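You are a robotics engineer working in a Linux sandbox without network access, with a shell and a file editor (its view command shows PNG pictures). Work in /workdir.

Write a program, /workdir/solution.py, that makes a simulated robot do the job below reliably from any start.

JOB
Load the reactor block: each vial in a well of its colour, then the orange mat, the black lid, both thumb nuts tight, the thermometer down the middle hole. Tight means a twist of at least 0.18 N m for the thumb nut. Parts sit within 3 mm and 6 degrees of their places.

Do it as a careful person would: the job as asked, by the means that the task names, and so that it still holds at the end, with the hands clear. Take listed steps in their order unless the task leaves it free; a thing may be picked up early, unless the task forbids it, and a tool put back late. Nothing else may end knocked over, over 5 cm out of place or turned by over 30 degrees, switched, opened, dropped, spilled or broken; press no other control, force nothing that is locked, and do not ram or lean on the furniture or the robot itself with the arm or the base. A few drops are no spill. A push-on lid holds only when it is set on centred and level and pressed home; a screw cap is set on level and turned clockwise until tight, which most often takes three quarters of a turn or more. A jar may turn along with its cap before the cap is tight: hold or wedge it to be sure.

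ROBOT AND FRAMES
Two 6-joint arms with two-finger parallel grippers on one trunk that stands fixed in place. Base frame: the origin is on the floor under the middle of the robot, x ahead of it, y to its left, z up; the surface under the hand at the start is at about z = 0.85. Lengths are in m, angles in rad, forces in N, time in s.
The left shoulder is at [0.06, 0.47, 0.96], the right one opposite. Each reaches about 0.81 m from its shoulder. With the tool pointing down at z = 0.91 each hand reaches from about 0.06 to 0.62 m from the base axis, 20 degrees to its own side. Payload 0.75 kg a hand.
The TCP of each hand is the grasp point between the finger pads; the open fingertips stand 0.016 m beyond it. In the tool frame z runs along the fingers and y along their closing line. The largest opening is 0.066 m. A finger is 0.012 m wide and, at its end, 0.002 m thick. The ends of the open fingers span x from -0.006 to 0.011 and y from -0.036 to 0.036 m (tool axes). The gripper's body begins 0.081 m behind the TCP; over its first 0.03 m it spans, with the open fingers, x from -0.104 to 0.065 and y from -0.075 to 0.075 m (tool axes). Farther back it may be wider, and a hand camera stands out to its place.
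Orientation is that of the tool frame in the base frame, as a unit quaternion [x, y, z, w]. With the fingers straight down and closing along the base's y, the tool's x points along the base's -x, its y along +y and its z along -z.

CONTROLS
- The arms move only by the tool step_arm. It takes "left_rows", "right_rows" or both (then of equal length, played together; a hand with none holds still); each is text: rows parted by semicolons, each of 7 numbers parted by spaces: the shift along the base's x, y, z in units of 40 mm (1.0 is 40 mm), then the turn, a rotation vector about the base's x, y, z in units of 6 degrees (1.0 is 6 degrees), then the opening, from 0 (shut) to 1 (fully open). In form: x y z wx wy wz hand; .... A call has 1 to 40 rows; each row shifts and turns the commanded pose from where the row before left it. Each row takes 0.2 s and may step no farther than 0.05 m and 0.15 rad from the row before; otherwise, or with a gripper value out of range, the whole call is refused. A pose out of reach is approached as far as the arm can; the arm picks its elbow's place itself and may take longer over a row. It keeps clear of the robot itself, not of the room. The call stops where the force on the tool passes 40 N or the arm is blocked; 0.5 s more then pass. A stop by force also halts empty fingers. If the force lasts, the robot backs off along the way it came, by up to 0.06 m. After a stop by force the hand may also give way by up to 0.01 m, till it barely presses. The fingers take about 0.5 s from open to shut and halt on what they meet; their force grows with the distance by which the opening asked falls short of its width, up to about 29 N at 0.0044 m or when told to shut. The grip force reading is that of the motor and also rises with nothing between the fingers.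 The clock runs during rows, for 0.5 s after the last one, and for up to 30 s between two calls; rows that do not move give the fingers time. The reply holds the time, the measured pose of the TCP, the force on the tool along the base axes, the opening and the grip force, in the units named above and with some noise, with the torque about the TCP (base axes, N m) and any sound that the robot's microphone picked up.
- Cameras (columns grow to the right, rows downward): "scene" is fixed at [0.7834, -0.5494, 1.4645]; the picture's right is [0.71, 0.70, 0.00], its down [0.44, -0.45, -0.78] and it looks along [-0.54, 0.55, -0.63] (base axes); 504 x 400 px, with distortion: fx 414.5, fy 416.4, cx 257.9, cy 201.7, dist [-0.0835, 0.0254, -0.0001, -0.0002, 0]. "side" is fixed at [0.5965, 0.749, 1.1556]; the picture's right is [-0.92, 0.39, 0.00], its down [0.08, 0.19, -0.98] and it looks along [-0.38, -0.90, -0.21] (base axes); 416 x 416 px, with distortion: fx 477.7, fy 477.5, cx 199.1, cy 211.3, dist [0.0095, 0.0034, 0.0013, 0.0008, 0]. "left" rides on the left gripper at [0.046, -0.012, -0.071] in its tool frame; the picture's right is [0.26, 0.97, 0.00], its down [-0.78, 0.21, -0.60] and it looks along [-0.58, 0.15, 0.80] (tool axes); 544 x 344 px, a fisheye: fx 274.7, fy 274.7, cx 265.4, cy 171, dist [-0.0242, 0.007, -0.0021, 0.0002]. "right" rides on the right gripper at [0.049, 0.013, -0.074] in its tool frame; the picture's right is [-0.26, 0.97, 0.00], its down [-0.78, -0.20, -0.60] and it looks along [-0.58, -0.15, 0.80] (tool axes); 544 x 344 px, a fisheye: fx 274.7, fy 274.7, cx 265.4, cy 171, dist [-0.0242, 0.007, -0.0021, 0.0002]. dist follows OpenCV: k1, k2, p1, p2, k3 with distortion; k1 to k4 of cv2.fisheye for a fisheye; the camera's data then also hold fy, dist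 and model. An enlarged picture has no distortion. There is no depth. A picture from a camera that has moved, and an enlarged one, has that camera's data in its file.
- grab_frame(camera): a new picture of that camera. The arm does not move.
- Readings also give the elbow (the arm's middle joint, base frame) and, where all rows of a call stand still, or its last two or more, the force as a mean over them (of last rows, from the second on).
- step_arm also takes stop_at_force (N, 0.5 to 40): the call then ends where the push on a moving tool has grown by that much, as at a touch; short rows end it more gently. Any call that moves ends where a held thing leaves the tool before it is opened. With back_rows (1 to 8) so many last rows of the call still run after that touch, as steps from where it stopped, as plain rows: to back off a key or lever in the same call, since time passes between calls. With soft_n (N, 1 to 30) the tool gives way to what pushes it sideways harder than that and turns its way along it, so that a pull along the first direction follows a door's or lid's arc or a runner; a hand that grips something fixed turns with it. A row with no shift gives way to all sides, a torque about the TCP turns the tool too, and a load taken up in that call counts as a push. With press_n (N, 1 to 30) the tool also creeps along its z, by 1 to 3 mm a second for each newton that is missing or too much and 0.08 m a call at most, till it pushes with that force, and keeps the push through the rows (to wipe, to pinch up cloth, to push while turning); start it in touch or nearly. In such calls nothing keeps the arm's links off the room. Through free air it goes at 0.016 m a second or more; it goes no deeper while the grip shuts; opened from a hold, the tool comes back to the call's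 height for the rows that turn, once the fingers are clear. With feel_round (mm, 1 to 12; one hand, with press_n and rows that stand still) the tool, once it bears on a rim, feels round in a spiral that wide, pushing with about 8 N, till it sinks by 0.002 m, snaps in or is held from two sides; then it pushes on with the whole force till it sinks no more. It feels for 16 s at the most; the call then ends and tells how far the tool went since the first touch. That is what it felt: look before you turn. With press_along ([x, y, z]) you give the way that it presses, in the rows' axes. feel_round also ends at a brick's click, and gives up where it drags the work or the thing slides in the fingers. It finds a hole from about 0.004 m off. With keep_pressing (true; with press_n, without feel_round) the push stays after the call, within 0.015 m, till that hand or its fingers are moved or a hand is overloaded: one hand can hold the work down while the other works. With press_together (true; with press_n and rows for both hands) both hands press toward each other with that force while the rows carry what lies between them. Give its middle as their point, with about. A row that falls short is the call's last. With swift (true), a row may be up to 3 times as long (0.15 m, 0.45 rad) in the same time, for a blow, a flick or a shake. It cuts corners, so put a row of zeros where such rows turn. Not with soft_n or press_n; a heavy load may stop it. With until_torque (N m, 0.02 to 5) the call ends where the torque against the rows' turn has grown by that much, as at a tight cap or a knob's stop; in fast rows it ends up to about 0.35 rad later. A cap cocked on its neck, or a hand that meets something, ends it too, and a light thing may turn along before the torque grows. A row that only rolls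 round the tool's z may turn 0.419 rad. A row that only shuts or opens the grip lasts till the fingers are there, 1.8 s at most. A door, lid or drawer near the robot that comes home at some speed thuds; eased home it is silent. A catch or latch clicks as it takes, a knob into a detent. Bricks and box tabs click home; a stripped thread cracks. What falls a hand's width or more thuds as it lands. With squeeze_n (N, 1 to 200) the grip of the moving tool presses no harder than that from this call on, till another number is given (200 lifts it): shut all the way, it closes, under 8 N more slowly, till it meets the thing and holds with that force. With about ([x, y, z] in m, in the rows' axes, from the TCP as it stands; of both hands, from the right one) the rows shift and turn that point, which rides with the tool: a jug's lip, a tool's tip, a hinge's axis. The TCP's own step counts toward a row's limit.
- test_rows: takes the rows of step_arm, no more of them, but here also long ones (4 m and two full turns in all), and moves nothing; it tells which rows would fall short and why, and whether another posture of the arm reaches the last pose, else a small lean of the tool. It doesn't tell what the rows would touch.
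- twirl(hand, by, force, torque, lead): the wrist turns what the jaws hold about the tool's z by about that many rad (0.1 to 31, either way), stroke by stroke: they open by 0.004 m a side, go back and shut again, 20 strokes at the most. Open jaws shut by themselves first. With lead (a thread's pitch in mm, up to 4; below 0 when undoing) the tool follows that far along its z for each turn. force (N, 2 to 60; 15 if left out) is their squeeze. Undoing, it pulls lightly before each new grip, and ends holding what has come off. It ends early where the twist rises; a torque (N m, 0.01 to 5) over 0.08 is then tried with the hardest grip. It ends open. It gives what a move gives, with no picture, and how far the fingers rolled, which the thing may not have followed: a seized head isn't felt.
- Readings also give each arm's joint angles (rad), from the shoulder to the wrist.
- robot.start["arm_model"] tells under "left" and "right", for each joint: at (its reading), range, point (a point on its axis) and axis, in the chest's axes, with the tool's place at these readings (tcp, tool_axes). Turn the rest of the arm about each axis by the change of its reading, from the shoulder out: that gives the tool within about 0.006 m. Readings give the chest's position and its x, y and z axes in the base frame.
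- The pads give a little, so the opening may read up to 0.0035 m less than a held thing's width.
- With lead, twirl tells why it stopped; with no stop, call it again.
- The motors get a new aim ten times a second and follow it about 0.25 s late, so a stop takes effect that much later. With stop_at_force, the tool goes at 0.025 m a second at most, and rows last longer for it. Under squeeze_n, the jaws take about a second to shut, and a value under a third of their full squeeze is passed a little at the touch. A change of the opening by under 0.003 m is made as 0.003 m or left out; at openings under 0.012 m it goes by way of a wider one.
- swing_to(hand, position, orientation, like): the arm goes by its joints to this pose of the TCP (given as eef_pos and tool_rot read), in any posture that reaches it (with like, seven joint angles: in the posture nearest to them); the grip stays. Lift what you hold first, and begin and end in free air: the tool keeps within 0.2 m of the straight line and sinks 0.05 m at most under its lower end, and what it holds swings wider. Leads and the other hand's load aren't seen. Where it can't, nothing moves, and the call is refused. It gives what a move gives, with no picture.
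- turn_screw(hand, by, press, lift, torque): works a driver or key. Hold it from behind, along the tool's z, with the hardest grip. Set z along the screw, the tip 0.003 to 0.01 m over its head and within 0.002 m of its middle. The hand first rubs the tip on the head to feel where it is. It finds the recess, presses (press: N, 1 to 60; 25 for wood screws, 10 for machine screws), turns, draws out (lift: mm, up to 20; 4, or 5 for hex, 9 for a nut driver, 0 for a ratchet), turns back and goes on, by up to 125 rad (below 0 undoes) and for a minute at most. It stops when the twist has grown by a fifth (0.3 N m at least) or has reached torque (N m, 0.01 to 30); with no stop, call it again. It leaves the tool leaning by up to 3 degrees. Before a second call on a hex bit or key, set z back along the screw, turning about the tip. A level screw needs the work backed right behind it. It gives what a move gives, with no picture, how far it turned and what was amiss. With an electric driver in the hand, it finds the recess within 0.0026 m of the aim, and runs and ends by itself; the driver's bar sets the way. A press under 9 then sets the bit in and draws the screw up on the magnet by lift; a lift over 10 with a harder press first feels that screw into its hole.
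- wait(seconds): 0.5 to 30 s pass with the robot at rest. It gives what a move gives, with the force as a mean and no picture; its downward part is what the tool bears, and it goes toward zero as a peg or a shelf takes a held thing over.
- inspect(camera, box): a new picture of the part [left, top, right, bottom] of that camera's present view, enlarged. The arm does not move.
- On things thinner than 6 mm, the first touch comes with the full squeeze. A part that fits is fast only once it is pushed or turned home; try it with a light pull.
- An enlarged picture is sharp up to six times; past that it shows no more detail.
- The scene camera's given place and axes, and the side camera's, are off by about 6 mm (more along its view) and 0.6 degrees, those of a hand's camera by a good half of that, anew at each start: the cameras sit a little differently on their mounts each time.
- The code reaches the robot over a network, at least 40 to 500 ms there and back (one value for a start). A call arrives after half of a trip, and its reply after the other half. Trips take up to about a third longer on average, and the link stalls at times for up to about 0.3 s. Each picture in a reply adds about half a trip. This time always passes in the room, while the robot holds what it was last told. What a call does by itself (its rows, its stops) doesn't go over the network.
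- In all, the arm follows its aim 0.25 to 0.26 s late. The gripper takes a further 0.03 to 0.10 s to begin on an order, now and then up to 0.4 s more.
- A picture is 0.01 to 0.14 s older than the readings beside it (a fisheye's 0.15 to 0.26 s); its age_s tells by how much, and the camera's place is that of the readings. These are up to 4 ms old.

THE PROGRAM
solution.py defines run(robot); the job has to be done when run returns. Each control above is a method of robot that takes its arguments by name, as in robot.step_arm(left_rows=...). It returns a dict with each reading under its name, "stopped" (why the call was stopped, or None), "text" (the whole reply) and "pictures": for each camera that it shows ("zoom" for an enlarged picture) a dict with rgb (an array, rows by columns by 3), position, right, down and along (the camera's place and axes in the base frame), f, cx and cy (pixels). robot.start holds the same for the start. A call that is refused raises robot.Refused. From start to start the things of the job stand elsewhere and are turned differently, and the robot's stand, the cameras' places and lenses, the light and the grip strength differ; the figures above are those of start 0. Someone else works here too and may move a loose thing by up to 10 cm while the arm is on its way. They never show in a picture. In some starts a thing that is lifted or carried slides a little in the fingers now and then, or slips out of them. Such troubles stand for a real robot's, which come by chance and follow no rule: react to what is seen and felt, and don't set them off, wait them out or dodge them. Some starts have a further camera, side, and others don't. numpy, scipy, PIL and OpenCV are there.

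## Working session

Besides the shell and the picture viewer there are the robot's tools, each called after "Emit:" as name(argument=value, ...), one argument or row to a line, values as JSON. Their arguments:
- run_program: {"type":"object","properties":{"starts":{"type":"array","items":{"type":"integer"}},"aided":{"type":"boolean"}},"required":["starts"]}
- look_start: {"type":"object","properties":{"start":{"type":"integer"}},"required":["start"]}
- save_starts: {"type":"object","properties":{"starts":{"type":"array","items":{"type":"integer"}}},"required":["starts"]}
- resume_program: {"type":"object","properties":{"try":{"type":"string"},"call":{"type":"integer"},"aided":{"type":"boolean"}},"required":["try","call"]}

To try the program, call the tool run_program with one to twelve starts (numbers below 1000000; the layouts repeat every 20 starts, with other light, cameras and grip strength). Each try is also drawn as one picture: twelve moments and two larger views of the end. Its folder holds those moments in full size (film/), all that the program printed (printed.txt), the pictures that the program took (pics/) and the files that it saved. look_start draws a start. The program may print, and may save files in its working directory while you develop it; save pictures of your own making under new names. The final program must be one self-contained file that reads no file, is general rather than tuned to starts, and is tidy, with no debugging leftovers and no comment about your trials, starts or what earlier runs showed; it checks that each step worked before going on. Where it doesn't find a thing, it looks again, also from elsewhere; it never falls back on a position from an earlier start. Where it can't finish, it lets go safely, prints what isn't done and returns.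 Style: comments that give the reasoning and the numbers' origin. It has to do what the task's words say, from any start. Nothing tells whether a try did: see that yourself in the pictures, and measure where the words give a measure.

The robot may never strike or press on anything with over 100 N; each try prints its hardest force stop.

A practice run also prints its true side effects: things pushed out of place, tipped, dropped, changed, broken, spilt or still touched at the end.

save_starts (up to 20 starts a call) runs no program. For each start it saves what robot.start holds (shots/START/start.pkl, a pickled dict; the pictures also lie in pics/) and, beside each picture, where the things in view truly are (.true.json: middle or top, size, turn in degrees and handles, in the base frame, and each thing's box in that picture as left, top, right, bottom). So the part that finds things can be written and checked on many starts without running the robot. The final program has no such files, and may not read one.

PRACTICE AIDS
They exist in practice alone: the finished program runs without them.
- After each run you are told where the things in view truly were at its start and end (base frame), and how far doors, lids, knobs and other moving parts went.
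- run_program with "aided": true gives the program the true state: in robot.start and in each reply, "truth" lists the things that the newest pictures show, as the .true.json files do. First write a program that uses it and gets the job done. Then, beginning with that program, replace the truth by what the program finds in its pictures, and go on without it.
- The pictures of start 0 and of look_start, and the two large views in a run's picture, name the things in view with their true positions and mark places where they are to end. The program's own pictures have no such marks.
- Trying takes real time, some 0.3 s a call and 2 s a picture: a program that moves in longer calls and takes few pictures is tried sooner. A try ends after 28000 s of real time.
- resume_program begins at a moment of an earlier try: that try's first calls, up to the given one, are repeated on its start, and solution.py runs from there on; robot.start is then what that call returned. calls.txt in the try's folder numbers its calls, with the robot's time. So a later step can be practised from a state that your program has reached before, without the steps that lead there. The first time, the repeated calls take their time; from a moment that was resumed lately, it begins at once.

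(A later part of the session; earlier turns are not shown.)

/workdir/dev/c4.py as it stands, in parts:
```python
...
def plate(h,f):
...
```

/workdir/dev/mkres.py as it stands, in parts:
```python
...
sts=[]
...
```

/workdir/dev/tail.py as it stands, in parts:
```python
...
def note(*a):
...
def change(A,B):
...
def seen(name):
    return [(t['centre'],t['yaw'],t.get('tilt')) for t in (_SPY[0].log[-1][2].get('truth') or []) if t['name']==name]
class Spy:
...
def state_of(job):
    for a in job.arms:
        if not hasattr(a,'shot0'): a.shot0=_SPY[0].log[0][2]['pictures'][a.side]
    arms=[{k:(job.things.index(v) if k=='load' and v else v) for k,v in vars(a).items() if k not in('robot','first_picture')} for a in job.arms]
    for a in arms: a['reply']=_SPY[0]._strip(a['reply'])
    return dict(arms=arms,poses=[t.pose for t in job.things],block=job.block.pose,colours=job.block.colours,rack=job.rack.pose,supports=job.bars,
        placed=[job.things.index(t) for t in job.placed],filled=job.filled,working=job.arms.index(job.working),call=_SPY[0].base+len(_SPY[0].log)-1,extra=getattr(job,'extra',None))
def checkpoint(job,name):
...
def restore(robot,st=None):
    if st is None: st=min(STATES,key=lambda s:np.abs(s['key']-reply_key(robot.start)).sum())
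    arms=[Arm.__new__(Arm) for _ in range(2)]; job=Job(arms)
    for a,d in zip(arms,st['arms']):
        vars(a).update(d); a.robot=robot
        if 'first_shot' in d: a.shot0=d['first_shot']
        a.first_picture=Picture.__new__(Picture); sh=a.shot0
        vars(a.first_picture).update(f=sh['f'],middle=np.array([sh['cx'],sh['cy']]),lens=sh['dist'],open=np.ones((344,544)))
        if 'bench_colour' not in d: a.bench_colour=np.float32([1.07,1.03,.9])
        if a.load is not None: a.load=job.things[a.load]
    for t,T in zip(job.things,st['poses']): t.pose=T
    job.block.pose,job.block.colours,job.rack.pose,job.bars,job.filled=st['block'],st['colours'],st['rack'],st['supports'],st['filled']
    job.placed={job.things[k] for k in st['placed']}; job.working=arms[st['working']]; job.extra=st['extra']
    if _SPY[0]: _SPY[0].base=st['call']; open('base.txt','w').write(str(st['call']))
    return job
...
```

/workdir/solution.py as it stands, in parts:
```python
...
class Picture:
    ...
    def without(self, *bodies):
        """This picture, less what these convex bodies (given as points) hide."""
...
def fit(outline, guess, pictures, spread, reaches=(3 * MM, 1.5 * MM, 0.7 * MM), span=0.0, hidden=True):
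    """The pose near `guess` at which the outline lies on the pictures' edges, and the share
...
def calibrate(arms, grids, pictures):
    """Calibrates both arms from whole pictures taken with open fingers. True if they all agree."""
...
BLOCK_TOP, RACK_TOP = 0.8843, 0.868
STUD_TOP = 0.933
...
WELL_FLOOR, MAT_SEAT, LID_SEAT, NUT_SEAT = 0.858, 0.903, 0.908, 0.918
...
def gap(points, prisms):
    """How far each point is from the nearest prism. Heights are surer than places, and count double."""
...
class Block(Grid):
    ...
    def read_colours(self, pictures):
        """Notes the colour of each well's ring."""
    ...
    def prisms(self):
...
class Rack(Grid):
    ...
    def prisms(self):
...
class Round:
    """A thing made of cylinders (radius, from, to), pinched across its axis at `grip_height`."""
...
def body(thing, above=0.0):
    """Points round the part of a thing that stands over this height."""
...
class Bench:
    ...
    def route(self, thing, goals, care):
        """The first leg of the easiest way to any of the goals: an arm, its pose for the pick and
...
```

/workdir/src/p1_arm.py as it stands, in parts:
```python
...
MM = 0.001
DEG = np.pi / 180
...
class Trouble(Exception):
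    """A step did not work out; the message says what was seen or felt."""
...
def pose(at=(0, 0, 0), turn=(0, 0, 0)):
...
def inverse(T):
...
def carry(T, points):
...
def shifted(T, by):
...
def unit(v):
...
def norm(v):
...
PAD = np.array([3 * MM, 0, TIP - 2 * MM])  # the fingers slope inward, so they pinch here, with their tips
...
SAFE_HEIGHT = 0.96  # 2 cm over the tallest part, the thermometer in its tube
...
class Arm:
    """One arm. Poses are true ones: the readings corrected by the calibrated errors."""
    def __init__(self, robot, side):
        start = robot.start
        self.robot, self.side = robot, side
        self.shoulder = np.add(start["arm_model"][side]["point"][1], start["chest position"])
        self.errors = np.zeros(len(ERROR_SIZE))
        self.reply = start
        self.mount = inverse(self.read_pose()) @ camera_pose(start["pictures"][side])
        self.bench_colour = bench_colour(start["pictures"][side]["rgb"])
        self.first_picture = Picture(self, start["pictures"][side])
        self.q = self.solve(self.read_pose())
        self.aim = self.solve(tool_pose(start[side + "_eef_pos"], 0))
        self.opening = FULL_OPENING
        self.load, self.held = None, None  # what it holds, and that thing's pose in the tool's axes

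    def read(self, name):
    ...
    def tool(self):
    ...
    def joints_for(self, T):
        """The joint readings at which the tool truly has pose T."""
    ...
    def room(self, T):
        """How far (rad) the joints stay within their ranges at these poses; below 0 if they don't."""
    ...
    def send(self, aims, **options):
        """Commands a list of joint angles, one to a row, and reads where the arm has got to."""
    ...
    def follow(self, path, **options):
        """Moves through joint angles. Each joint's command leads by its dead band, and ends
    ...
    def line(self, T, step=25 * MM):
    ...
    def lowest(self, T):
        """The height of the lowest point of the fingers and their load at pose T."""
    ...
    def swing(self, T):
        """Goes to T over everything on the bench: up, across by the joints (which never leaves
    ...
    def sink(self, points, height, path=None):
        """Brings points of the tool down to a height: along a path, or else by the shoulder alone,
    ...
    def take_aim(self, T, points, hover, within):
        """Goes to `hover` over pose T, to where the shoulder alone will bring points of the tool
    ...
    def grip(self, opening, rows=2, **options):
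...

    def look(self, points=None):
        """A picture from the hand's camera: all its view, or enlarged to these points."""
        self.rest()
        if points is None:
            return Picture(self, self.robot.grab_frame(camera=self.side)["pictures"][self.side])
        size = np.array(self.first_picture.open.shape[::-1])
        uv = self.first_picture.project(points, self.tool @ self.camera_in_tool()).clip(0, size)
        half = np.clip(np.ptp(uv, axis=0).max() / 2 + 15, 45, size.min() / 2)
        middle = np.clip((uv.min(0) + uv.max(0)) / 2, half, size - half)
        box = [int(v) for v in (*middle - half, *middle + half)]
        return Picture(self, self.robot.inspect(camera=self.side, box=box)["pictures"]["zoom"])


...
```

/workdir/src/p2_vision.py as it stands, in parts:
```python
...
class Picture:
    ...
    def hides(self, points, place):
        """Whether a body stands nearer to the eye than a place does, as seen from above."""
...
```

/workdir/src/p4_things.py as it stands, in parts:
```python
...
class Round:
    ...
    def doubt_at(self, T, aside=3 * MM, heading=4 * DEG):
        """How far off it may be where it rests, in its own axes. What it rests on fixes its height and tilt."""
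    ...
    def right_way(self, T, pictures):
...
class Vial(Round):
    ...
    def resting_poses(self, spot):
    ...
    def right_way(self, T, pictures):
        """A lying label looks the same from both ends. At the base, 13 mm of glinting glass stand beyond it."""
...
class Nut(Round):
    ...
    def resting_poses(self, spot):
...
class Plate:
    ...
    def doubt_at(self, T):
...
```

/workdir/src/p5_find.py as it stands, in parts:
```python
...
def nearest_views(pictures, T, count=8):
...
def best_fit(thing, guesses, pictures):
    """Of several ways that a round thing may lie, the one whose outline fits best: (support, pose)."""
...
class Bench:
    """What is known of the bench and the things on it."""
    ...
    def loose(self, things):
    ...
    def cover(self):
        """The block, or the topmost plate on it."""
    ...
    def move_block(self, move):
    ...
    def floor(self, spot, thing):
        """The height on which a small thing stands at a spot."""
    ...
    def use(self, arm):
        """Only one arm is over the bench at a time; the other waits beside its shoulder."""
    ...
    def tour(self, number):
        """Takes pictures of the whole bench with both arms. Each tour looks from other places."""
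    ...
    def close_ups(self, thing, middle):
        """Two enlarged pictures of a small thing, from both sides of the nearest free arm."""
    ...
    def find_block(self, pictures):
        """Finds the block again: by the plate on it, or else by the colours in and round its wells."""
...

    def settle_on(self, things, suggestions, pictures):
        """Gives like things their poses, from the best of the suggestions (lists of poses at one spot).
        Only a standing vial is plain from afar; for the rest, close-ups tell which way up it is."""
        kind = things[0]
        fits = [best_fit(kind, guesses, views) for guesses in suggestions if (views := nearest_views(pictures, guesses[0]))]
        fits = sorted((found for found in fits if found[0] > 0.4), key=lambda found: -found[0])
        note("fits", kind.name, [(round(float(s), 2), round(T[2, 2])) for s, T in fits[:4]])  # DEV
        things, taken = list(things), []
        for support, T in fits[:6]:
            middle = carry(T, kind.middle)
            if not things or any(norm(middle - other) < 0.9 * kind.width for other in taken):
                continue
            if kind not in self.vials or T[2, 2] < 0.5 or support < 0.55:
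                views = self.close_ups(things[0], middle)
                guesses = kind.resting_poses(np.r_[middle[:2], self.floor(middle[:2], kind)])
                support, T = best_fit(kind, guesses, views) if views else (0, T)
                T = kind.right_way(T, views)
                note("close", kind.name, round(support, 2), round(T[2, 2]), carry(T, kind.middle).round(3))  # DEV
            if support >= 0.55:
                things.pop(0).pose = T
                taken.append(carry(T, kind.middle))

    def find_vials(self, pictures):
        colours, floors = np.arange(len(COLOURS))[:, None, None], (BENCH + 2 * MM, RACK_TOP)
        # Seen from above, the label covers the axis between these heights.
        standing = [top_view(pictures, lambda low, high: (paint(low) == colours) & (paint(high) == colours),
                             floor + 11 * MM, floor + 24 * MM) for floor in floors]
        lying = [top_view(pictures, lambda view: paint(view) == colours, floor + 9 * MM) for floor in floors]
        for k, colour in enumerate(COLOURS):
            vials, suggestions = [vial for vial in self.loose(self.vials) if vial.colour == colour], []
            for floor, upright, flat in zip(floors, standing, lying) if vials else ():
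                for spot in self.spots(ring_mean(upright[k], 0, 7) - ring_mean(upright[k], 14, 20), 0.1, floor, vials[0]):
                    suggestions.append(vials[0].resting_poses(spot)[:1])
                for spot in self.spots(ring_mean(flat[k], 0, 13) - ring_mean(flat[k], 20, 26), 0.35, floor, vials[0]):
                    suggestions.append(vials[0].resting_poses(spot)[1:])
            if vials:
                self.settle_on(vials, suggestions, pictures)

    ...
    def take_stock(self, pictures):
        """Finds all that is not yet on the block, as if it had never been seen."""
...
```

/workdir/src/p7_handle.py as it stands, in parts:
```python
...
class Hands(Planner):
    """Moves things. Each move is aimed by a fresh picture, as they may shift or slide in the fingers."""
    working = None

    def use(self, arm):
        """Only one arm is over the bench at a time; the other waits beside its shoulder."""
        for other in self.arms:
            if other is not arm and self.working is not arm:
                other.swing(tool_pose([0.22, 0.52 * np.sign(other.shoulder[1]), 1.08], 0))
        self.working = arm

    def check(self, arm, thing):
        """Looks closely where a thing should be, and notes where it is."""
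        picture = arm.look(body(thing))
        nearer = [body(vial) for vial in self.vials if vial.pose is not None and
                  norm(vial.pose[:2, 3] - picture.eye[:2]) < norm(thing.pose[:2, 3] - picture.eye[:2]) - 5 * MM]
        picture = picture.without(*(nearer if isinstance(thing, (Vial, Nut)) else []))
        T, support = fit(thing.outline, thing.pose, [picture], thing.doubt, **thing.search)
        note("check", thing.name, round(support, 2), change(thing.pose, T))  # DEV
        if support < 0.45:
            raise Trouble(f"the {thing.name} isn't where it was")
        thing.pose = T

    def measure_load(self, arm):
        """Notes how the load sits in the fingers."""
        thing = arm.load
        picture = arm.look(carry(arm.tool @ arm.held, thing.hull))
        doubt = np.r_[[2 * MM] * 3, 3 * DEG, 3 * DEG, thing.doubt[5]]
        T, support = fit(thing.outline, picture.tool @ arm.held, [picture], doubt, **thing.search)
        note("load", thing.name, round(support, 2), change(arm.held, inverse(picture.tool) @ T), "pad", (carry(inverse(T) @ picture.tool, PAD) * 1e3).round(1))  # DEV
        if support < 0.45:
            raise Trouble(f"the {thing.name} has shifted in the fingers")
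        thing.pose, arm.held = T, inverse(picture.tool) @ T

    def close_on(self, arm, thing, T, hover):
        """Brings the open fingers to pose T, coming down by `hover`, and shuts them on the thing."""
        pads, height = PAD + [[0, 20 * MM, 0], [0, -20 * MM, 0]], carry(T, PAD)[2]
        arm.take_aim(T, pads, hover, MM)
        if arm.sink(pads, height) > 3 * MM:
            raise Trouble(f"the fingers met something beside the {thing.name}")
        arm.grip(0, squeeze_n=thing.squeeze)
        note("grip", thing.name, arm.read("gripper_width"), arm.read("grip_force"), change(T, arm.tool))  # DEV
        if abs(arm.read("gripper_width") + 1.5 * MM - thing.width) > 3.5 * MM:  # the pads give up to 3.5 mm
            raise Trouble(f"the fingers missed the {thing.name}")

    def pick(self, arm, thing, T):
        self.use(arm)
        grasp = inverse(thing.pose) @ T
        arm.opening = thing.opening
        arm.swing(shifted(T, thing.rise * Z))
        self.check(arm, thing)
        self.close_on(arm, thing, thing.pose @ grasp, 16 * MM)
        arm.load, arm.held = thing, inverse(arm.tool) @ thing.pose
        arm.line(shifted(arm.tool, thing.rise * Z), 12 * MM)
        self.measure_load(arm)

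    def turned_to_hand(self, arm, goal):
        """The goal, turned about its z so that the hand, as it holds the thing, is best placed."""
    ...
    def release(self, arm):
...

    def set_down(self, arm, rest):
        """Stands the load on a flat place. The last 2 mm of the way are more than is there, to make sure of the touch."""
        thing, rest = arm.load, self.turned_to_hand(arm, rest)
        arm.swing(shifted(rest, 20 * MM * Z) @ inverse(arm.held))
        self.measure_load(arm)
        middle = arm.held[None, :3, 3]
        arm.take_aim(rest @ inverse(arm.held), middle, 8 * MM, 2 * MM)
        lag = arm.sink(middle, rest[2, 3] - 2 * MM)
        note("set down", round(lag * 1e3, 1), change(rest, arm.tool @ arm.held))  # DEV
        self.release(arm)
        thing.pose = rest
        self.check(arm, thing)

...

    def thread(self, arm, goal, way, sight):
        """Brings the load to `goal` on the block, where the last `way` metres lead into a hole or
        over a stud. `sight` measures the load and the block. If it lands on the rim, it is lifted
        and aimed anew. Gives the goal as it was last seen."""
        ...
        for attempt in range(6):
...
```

```bash
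cd /workdir; python3 - <<'EOF'
s=open('src/p5_find.py').read()
a=s.index('    def settle_on'); b=s.index('    def find_vials')
s=s[:a]+'''    def identify(self, thing, middle):
        """Tells from close-ups whether the thing is at this place, and which way up. Gives its pose or None."""
        views = self.close_ups(thing, middle)
        if views:
            support, T = best_fit(thing, thing.resting_poses(np.r_[middle[:2], self.floor(middle[:2], thing)]), views)
            note("close", thing.name, round(support, 2), round(T[2, 2]), carry(T, thing.middle).round(3))  # DEV
            return thing.right_way(T, views) if support > 0.6 else None

    def settle_on(self, things, suggestions, pictures):
        """Gives like things their poses, from the best of the suggestions (each a list of poses at
        one spot). Only a standing vial is plain from afar."""
        kind, things, taken = things[0], list(things), []
        fits = [best_fit(kind, guesses, views) for guesses in suggestions if (views := nearest_views(pictures, guesses[0]))]
        fits = sorted((found for found in fits if found[0] > 0.4), key=lambda found: -found[0])
        note("fits", kind.name, [(round(float(s), 2), round(T[2, 2])) for s, T in fits[:4]])  # DEV
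        for support, T in fits[:6]:
            middle = carry(T, kind.middle)
            if things and all(norm((middle - other)[:2]) > 0.8 * kind.width for other in taken):
                if kind not in self.vials or T[2, 2] < 0.5 or support < 0.55:
                    T = self.identify(things[0], middle)
                if T is not None and all(norm((carry(T, kind.middle) - other)[:2]) > 0.8 * kind.width for other in taken):
                    things.pop(0).pose = T
                    taken.append(carry(T, kind.middle))

'''+s[b:]
open('src/p5_find.py','w').write(s)

s=open('src/p7_handle.py').read()
a=s.index('    working = None'); b=s.index('    def close_on')
s=s[:a]+'''
    def check(self, arm, thing):
        """Looks closely where a thing should be, and notes where it is."""
        picture = arm.look(body(thing))
        vials = [body(vial) for vial in self.vials if vial.pose is not None and isinstance(thing, (Vial, Nut))]
        picture = picture.without(*(points for points in vials if picture.hides(points, body(thing).mean(0))))
        T, support = fit(thing.outline, thing.pose, [picture], thing.doubt_at(thing.pose), **thing.search)
        note("check", thing.name, round(support, 2), change(thing.pose, T))  # DEV
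        if support < 0.45:
            raise Trouble(f"the {thing.name} isn't where it was")
        thing.pose = T

    def measure_load(self, arm):
        """Notes how the load sits in the fingers. If it has slid, it may have turned between the pads too."""
        thing, fits = arm.load, []
        picture = arm.look(carry(arm.tool @ arm.held, thing.hull))
        for angle in np.array([0, -10, 10, -22, 22]) * DEG:
            guess = picture.tool @ pose(PAD, angle * Y) @ pose(-PAD) @ arm.held
            fits.append(fit(thing.outline, guess, [picture], [2 * MM] * 3 + [3 * DEG, 3 * DEG, thing.spin_doubt], **thing.search))
            if fits[0][1] > 0.7:
                break
        T, support = max(fits, key=lambda found: found[1])
        note("load", thing.name, round(support, 2), change(arm.held, inverse(picture.tool) @ T), "pad", (carry(inverse(T) @ picture.tool, PAD) * 1e3).round(1), *[round(f[1], 2) for f in fits[1:]])  # DEV
        if support < 0.45 or not arm.grips(thing):
            raise Trouble(f"the {thing.name} has shifted in the fingers")
        thing.pose, arm.held = T, inverse(picture.tool) @ T

'''+s[b:]
s=s.replace('''        if abs(arm.read("gripper_width") + 1.5 * MM - thing.width) > 3.5 * MM:  # the pads give up to 3.5 mm
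''','''        if not arm.grips(thing):
''')
s=s.replace('''        arm.load, arm.held = thing, inverse(arm.tool) @ thing.pose
''','''        arm.load, arm.held, arm.origin = thing, inverse(arm.tool) @ thing.pose, thing.pose
''')
a=s.index('    def set_down'); b=s.index('    def thread')
s=s[:a]+'''    def lower(self, arm, rest):
        """Stands the load on a flat place. The last 2 mm of the way are more than is there, to make sure of the touch."""
        thing, middle = arm.load, arm.held[None, :3, 3]
        arm.take_aim(rest @ inverse(arm.held), middle, 8 * MM, 2 * MM)
        lag = arm.sink(middle, rest[2, 3] - 2 * MM)
        note("set down", round(lag * 1e3, 1), change(rest, arm.tool @ arm.held))  # DEV
        self.release(arm)
        thing.pose = rest

    def set_down(self, arm, rest):
        thing, rest = arm.load, self.turned_to_hand(arm, rest)
        arm.swing(shifted(rest, 20 * MM * Z) @ inverse(arm.held))
        self.measure_load(arm)
        self.lower(arm, rest)
        self.check(arm, thing)

    def put_aside(self, arm):
        """Frees a hand after a mishap: a plate goes back where it was, a small thing on a free patch.
        If this grip allows no upright pose, it is laid down as it is held."""
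        thing = arm.load
        places = [arm.origin] if isinstance(thing, Plate) else self.rests(thing)
        costs = [self.costs(arm, thing, at, inverse(arm.held)[None])[0][0] for at in places]
        if np.isfinite(min(costs)):
            rest = self.turned_to_hand(arm, places[np.argmin(costs)])
        else:
            at = min((T[:3, 3] for T in places), key=lambda at: norm(at - arm.tool[:3, 3]) + 9 * at[2])
            rest = arm.tool @ arm.held
            rest = shifted(rest, [*(at - rest[:3, 3])[:2], at[2] + MM - arm.lowest(arm.tool)])
        arm.swing(shifted(rest, 20 * MM * Z) @ inverse(arm.held))
        self.lower(arm, rest)

    def fetch(self, thing, goals, care=1):
        """Gets a thing into a hand that can take it to one of the goals, setting it down
        in between if need be. Gives that arm and the goal's index."""
        for arm in self.arms:
            if arm.load is thing:
                self.use(arm)
                return arm, 0
        if thing.pose is None:
            raise Trouble(f"the {thing.name} is nowhere to be seen")
        for _ in range(5):
            arm, T, to = self.route(thing, goals, care)
            self.pick(arm, thing, T)
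            for index, goal in enumerate(goals):
                if to is goal:
                    return arm, index
            self.set_down(arm, to)
        raise Trouble(f"the {thing.name} doesn't get any nearer")

'''+s[b:]
open('src/p7_handle.py','w').write(s)

s=open('src/p1_arm.py').read()
s=s.replace('''        self.load, self.held = None, None  # what it holds, and that thing's pose in the tool's axes
''','''        self.load = self.held = self.origin = None  # what it holds, its pose in the tool's axes, where it was
''')
s=s.replace('''    def look(self, points=None):''','''    def grips(self, thing):
        return abs(self.read("gripper_width") + 1.5 * MM - thing.width) < 3.5 * MM  # the pads give up to 3.5 mm

    def look(self, points=None):''')
open('src/p1_arm.py','w').write(s)
EOF
cat > src/p8_job.py <<'EOF'


# ---------------------------------------------------------------- the job

class Job(Hands):
    """Each step does whatever is still missing of it, so it can be taken up again after a mishap."""

    def __init__(self, robot):
        super().__init__([Arm(robot, "right"), Arm(robot, "left")])
        self.tours, self.calibrated = 0, False

    def survey(self):
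        """Looks over the bench till all things are found; the first time, this also calibrates the arms."""
        pictures = []
        for _ in range(3):
            pictures += self.tour(self.tours)
            self.tours += 1
            if self.calibrated:
                self.find_block(pictures)
            elif calibrate(self.arms, (self.block, self.rack), pictures):
                self.calibrated = True
                self.block.read_colours(pictures)
            else:
                continue
            self.take_stock(pictures)
            if all(thing.pose is not None for thing in self.things):
                break
        if not self.calibrated:
            raise Trouble("the pictures don't agree on the block and the rack")

    def on_block(self, x, y, height):
        return self.block.pose @ pose([x, y, height - BLOCK_TOP])

    def free(self, places, things):
        """Those places on the block that none of these things has taken."""
        return [place for place in places if all(norm((thing.pose[:3, 3] - carry(self.block.pose, place))[:2]) > 10 * MM
                                                 for thing in things if thing in self.placed)]

    def sight_block(self, arm, near=None):
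        """Notes where the block is, by its rings or by the plate that covers them. Seen from the
        same pose of the arm as the load, the arm's errors drop out."""
        self.measure_load(arm)
        top, rings = self.cover(), carry(self.block.pose, self.block.marks)
        if top is self.block:
            picture = arm.look(rings if near is None else rings[np.argsort(norm(rings - near))[:6]])
        else:
            picture = arm.look(body(top))
        hiding = [arm.load, *(self.placed if top is self.block else [])]
        picture = picture.without(*(body(thing, top.pose[2, 3]) for thing in hiding))
        T, support = fit(top.outline, top.pose, [picture], [3 * MM, 3 * MM, MM, 0.3 * DEG, 0.3 * DEG, DEG], **Block.search_wide)
        note("block", round(support, 2), change(top.pose, T))  # DEV
        if support < 0.5:
            raise Trouble("the block isn't where it was")
        self.move_block(T @ inverse(top.pose))

    def sight_mark(self, arm, goal, way, outline, mark):
        """Sights a stud or the middle hole, at `mark` in the block's axes, with the load held 3 cm beyond it."""
        over = shifted(goal, (way + 14 * MM) * Z) @ inverse(arm.held)
        level = unit(over[:3, 0] * [1, 1, 0])
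        views = [shifted(over, 30 * MM * aside) for aside in (-level, np.cross(Z, level), np.cross(level, Z))]
        view = next((T for T in views if arm.room(T) > 0), over)
        move = arm.line if norm(arm.tool[:3, 3] - view[:3, 3]) < 0.05 else arm.swing
        move(view)
        self.measure_load(arm)
        expected = self.block.pose @ pose(mark)
        picture = arm.look(expected[None, :3, 3]).without(body(arm.load, goal[2, 3] + way + 50 * MM * (arm.load is self.thermometer)))
        T, support = fit(outline, expected, [picture], [3 * MM, 3 * MM, 0.5 * MM] + [0.1 * DEG] * 3, **Round.search)
        note("mark", round(support, 2), change(expected, T))  # DEV
        if support < 0.5:
            raise Trouble("the block isn't where it was")
        self.move_block(pose(T[:3, 3] - expected[:3, 3]))

    def confirm(self, arm, thing, seat):
        """Checks that a thing that was let go sits in its place. The hole or the studs leave it
        little play sideways, so a slanting view tells its height well."""
        thing.pose = seat
        back = shifted(arm.over(arm.tool), 40 * MM * unit(arm.tool[:3, 0] * [1, 1, 0]))
        if arm.room(back) > 0:
            arm.swing(back)
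        doubt = [0.7 * MM, 0.7 * MM, 4 * MM, DEG, DEG, thing.spin_doubt]
        T, support = fit(thing.seated_outline, seat, [arm.look(body(thing, BLOCK_TOP))], doubt)
        note("confirm", thing.name, round(support, 2), change(seat, T))  # DEV
        if support < 0.5 or norm(T[:3, 3] - seat[:3, 3]) > 3 * MM:
            raise Trouble(f"the {thing.name} doesn't sit in its place")
        thing.pose = T
        self.placed.append(thing)
        checkpoint(self, "p%d" % len(self.placed))  # DEV

    def wells_for(self, vial):
        wells = [mark for mark, colour in zip(self.block.marks, self.block.colours) if colour == vial.colour]
        return [self.on_block(*well[:2], WELL_FLOOR) for well in self.free(wells, self.vials)]

    def next_vial(self):
        """From right to left, so that the arms take few turns; one that is hemmed in waits."""
        for vial in sorted((v for v in self.loose(self.vials) if v.pose is not None), key=lambda v: v.pose[1, 3]):
            if min(self.costs(arm, vial, vial.pose, vial.grasps)[0].min() for arm in self.arms) < 6:
                return vial
        return min(self.loose(self.vials), key=lambda vial: vial.pose is None)

    def load_vials(self):
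        while self.loose(self.vials):
            vial = self.next_vial()
            goals, way = self.wells_for(vial), BLOCK_TOP - WELL_FLOOR
            arm, index = self.fetch(vial, goals, 3)
            goal = self.turned_to_hand(arm, goals[index])
            arm.swing(shifted(goal, (way + 22 * MM) * Z) @ inverse(arm.held))
            seat = self.thread(arm, goal, way, lambda: self.sight_block(arm, goal[:3, 3]))
            self.release(arm)
            self.confirm(arm, vial, seat)

    def load_plate(self, plate):
        for nut in self.loose(self.nuts):  # one that lies on the plate has to go first
            if nut.pose is not None and plate.pose is not None and gap(carry(nut.pose, nut.middle) * [1, 1, 0], plate.prisms()) < 3 * MM:
                rests = self.rests(nut)
                arm, index = self.fetch(nut, rests)
                self.set_down(arm, rests[index])
        arm, _ = self.fetch(plate, [self.on_block(0, 0, plate.seat)], 2)
        goal, way = self.turned_to_hand(arm, self.on_block(0, 0, plate.seat)), STUD_TOP - plate.seat

        def sight():  # the plate hides what is under it, so the block is seen from 9 cm aside
            over = shifted(goal, (SAFE_HEIGHT + 5 * MM - plate.seat) * Z) @ inverse(arm.held)
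            arm.swing(max((shifted(over, side * 90 * MM * goal[:3, 1]) for side in (-1, 1)), key=arm.room))
            self.sight_block(arm)
            arm.swing(shifted(goal, (way + 16 * MM) * Z) @ inverse(arm.held))

        seat = self.thread(arm, goal, way, sight)
        self.release(arm)
        self.confirm(arm, plate, seat)

    def load_nut(self, nut):
        if nut.pose is not None:  # with the vials gone, it shows better which way up it is
            nut.pose = self.identify(nut, carry(nut.pose, nut.middle))
        studs, way = self.free(self.block.studs, self.nuts), 6 * MM
        goals = [self.on_block(*stud[:2], STUD_TOP - way) for stud in studs]
        arm, index = self.fetch(nut, goals, 3)
        goal, tip = self.turned_to_hand(arm, goals[index]), studs[index] + (STUD_TOP - BLOCK_TOP) * Z
        seat = self.thread(arm, goal, way, lambda: self.sight_mark(arm, goal, way, stud_outline, tip))
        short = arm.sink(carry(arm.held, nut.leads), seat[2, 3] - 5 * MM)  # it slides on by 8 mm, till the thread bites
        note("deeper", round(short * 1e3, 1))  # DEV
        self.release(arm)
        nut.pose = shifted(seat, (short - 5 * MM) * Z)
        self.placed.append(nut)
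        checkpoint(self, "p%d" % len(self.placed))  # DEV

    def gauge(self, arm, nut):
        """Notes where a nut is on its stud, and gives its height over the lid."""
        T, support = fit(nut.outline, nut.pose, [arm.look(body(nut))], [MM, MM, 2 * MM, 0.5 * DEG, 0.5 * DEG, nut.spin_doubt], **nut.search)
        note("gauge", round(support, 2), change(nut.pose, T), round(T[2, 3] * 1e3, 1), seen("thumb nut"), seen("reactor lid"))  # DEV
        if support < 0.45 or T[2, 3] > STUD_TOP:
            raise Trouble("the thumb nut isn't on its stud")
        nut.pose = pose(T[:3, 3])
        return T[2, 3] - NUT_SEAT

    def reach_for(self, nut):
        """Brings a hand over a nut on its stud. Gives the arm and its grasps along a stroke."""
        nut.pose = pose(nut.pose[:3, 3])
        arm, grasps = self.stroke(nut)
        note("stroke", arm.side, len(grasps), np.degrees(np.arccos(-grasps[0, 2, 2])))  # DEV
        self.use(arm)
        arm.opening = nut.opening
        arm.swing(shifted(nut.pose @ grasps[0], 25 * MM * Z))
        return arm, grasps

    def take_nut(self, arm, nut, grasps):
        """Grips a nut on its stud. Gives the joint angles along the stroke from there."""
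        T = nut.pose @ grasps[0]
        if norm(arm.tool[:3, 3] - T[:3, 3]) < 1.5 * MM:
            arm.grip(0, squeeze_n=nut.squeeze)
        else:
            self.close_on(arm, nut, T, 14 * MM if arm.tool[2, 3] > T[2, 3] + 10 * MM else 3 * MM)
        path = np.array([arm.joints_for(nut.pose @ grasp) for grasp in grasps])
        return path + arm.q - path[0]

    def run_down(self, nut):
        arm, grasps = self.reach_for(nut)
        for stroke in range(14):
            left = self.gauge(arm, nut) - 2 * MM
            steps = min(int(left / MM * 24), len(grasps) - 1)
            if steps < 4:
                break
            path = self.take_nut(arm, nut, grasps)[:steps + 1]
            arm.follow(path[1:], swift=True)
            note("turned", steps, arm.read("ft_torque"), arm.read("wrist_force"), change(nut.pose @ grasps[steps], arm.tool))  # DEV
            arm.grip(nut.opening)
            arm.follow(path[::-1][1:], swift=True)
        arm.line(shifted(arm.tool, 30 * MM * Z), 10 * MM)

    def load_thermometer(self):
        thing, way = self.thermometer, 55 * MM
        goal = self.on_block(0, 0, NUT_SEAT - way)
        arm, _ = self.fetch(thing, [goal], 2)
        thing.drawn = True
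        goal = self.turned_to_hand(arm, goal)
        seat = self.thread(arm, goal, way, lambda: self.sight_mark(arm, goal, way, hole_outline, (NUT_SEAT - BLOCK_TOP) * Z))
        self.release(arm)
        thing.drawn = False
        self.confirm(arm, thing, seat)
EOF
python3 - <<'EOF'
s=open('/workdir/dev/tail.py').read()
s=s.replace("filled=job.filled,","tours=job.tours,tight=[job.things.index(t) for t in getattr(job,'tight',[])],")
s=s.replace("job=Job(arms)\n","job=Job.__new__(Job); Bench.__init__(job,arms); job.calibrated=True; job.tours=st.get('tours',1); job.tight=[job.things[k] for k in st.get('tight',[])]\n")
s=s.replace("job.bars,job.filled=st['block'],st['colours'],st['rack'],st['supports'],st['filled']","job.bars=st['block'],st['colours'],st['rack'],st['supports']")
s=s.replace("job.placed={job.things[k] for k in st['placed']}","job.placed=[job.things[k] for k in sorted(st['placed'])]")
s=s.replace("return [(t['centre'],t['yaw'],t.get('tilt')) for","return [(*t['centre'],round(t['yaw']),t.get('tilt')) for")
open('/workdir/dev/tail.py','w').write(s)
EOF
cat > dev/g4.py <<'EOF'
def wring(job,nut,most,limit):
    arm,grasps=job.reach_for(nut); job.gauge(arm,nut)
    path=job.take_nut(arm,nut,grasps); q0=arm.q[5]; e=np.eye(6)[5]; step=.12
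    while arm.q[5]-q0<most:
        arm.send([arm.aim+step/2*e,arm.aim+step*e]); t=arm.read('ft_torque')
        note('  push',round(arm.q[5]-q0,3),'lag',round((arm.aim-arm.q)[5]*1e3),t,arm.read('wrist_force'),arm.read('gripper_width'),seen('thumb nut'),seen('reactor lid'))
        if abs(t[2])>.13: step=.03
        if abs(t[2])>limit: break
    arm.grip(nut.opening); job.gauge(arm,nut); arm.line(shifted(arm.tool,30*MM*Z),10*MM)
def run(robot):
    job=restore(robot)
    job.load_plate(job.lid)
    for nut in job.nuts[::-1]:
        job.load_nut(nut); job.run_down(nut)
    checkpoint(job,'down')
    for most,limit in((3.1,.2),(5,.3),(5,.35)):
        for nut in job.nuts: wring(job,nut,most,limit)
EOF
python3 dev/mkres.py 018_start46:mat dev/g4.py; python3 -m pyflakes solution.py 2>/dev/null | head
```

```text
resume 018_start46 call 587
```

Emit:
resume_program(
  try="018_start46",
  call=587,
  aided=true,
)

```text
start 46: the program ran to its end; ended at 1627 s after 460 calls; force stops 0; side effects: none; picture: runs/022_start46/film.png
truly, at the start (base frame, m): reactor block middle [0.366, -0.036, 0.891], turned -87.0 degrees; red vial middle [0.465, 0.091, 0.872], turned -174.0 degrees; yellow vial middle [0.297, 0.31, 0.872], turned -36.0 degrees; green vial middle [0.388, 0.109, 0.872], turned 31.0 degrees; blue vial middle [0.342, 0.113, 0.872], turned -160.0 degrees; purple vial middle [0.423, 0.12, 0.872], turned 77.0 degrees; blue vial middle [0.463, 0.301, 0.872], turned 2.0 degrees; purple vial middle [0.247, 0.297, 0.872], turned 72.0 degrees; red vial middle [0.253, 0.167, 0.872], turned 50.0 degrees; yellow vial middle [0.249, 0.213, 0.872], turned 82.0 degrees; green vial middle [0.408, 0.323, 0.872], turned 31.0 degrees; seal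 mat middle [0.486, -0.043, 0.862], turned -74.0 degrees; reactor lid middle [0.26, -0.017, 0.865], turned -91.0 degrees; thermometer middle [0.469, 0.247, 0.904], turned -90.0 degrees; thumb nut middle [0.264, 0.117, 0.858], turned 21.0 degrees; thumb nut middle [0.352, 0.312, 0.858], turned 144.0 degrees
truly, at the end (base frame, m): reactor block middle [0.36, -0.036, 0.891], turned -89.0 degrees; red vial middle [0.344, 0.024, 0.88], turned 82.0 degrees; green vial middle [0.346, -0.036, 0.88], turned -9.0 degrees; blue vial middle [0.375, 0.024, 0.88], turned -114.0 degrees; blue vial middle [0.346, -0.066, 0.88], turned -6.0 degrees; purple vial middle [0.346, -0.096, 0.88], turned 146.0 degrees; seal mat middle [0.361, -0.035, 0.905], turned -89.0 degrees; reactor lid middle [0.36, -0.037, 0.913], turned -89.0 degrees; thermometer middle [0.469, 0.247, 0.904], turned -90.0 degrees; thumb nut middle [0.362, -0.125, 0.926], turned -52.0 degrees; thumb nut middle [0.359, 0.053, 0.926], turned -59.0 degrees; lid rest middle [0.26, -0.017, 0.855], turned -91.0 degrees; vial holder middle [0.385, 0.205, 0.888], turned -90.0 degrees; mat rest middle [0.486, -0.043, 0.855], turned -74.0 degrees; tube cap middle [0.6, 0.15, 0.964], turned 175.0 degrees; sample tube middle [0.6, 0.15, 0.91], turned 175.0 degrees
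truly, parts that move: lab cleaner bottle trigger turns from 0 (shut) to 20 (open) degrees: -0 at the start, -0 to -0 on the way, -0 at the end; pipette plunger slides from 0 (shut) to 14 (open) mm: -0 at the start, -0 to -0 on the way, -0 at the end; tip drawer slides from 0 (shut) to 380 (open) mm: 0 at the start, 0 to 0 on the way, 0 at the end; dial turns from 0 (shut) to 355 (open) degrees: 0 at the start, 0 to 0 on the way, 0 at the end
```

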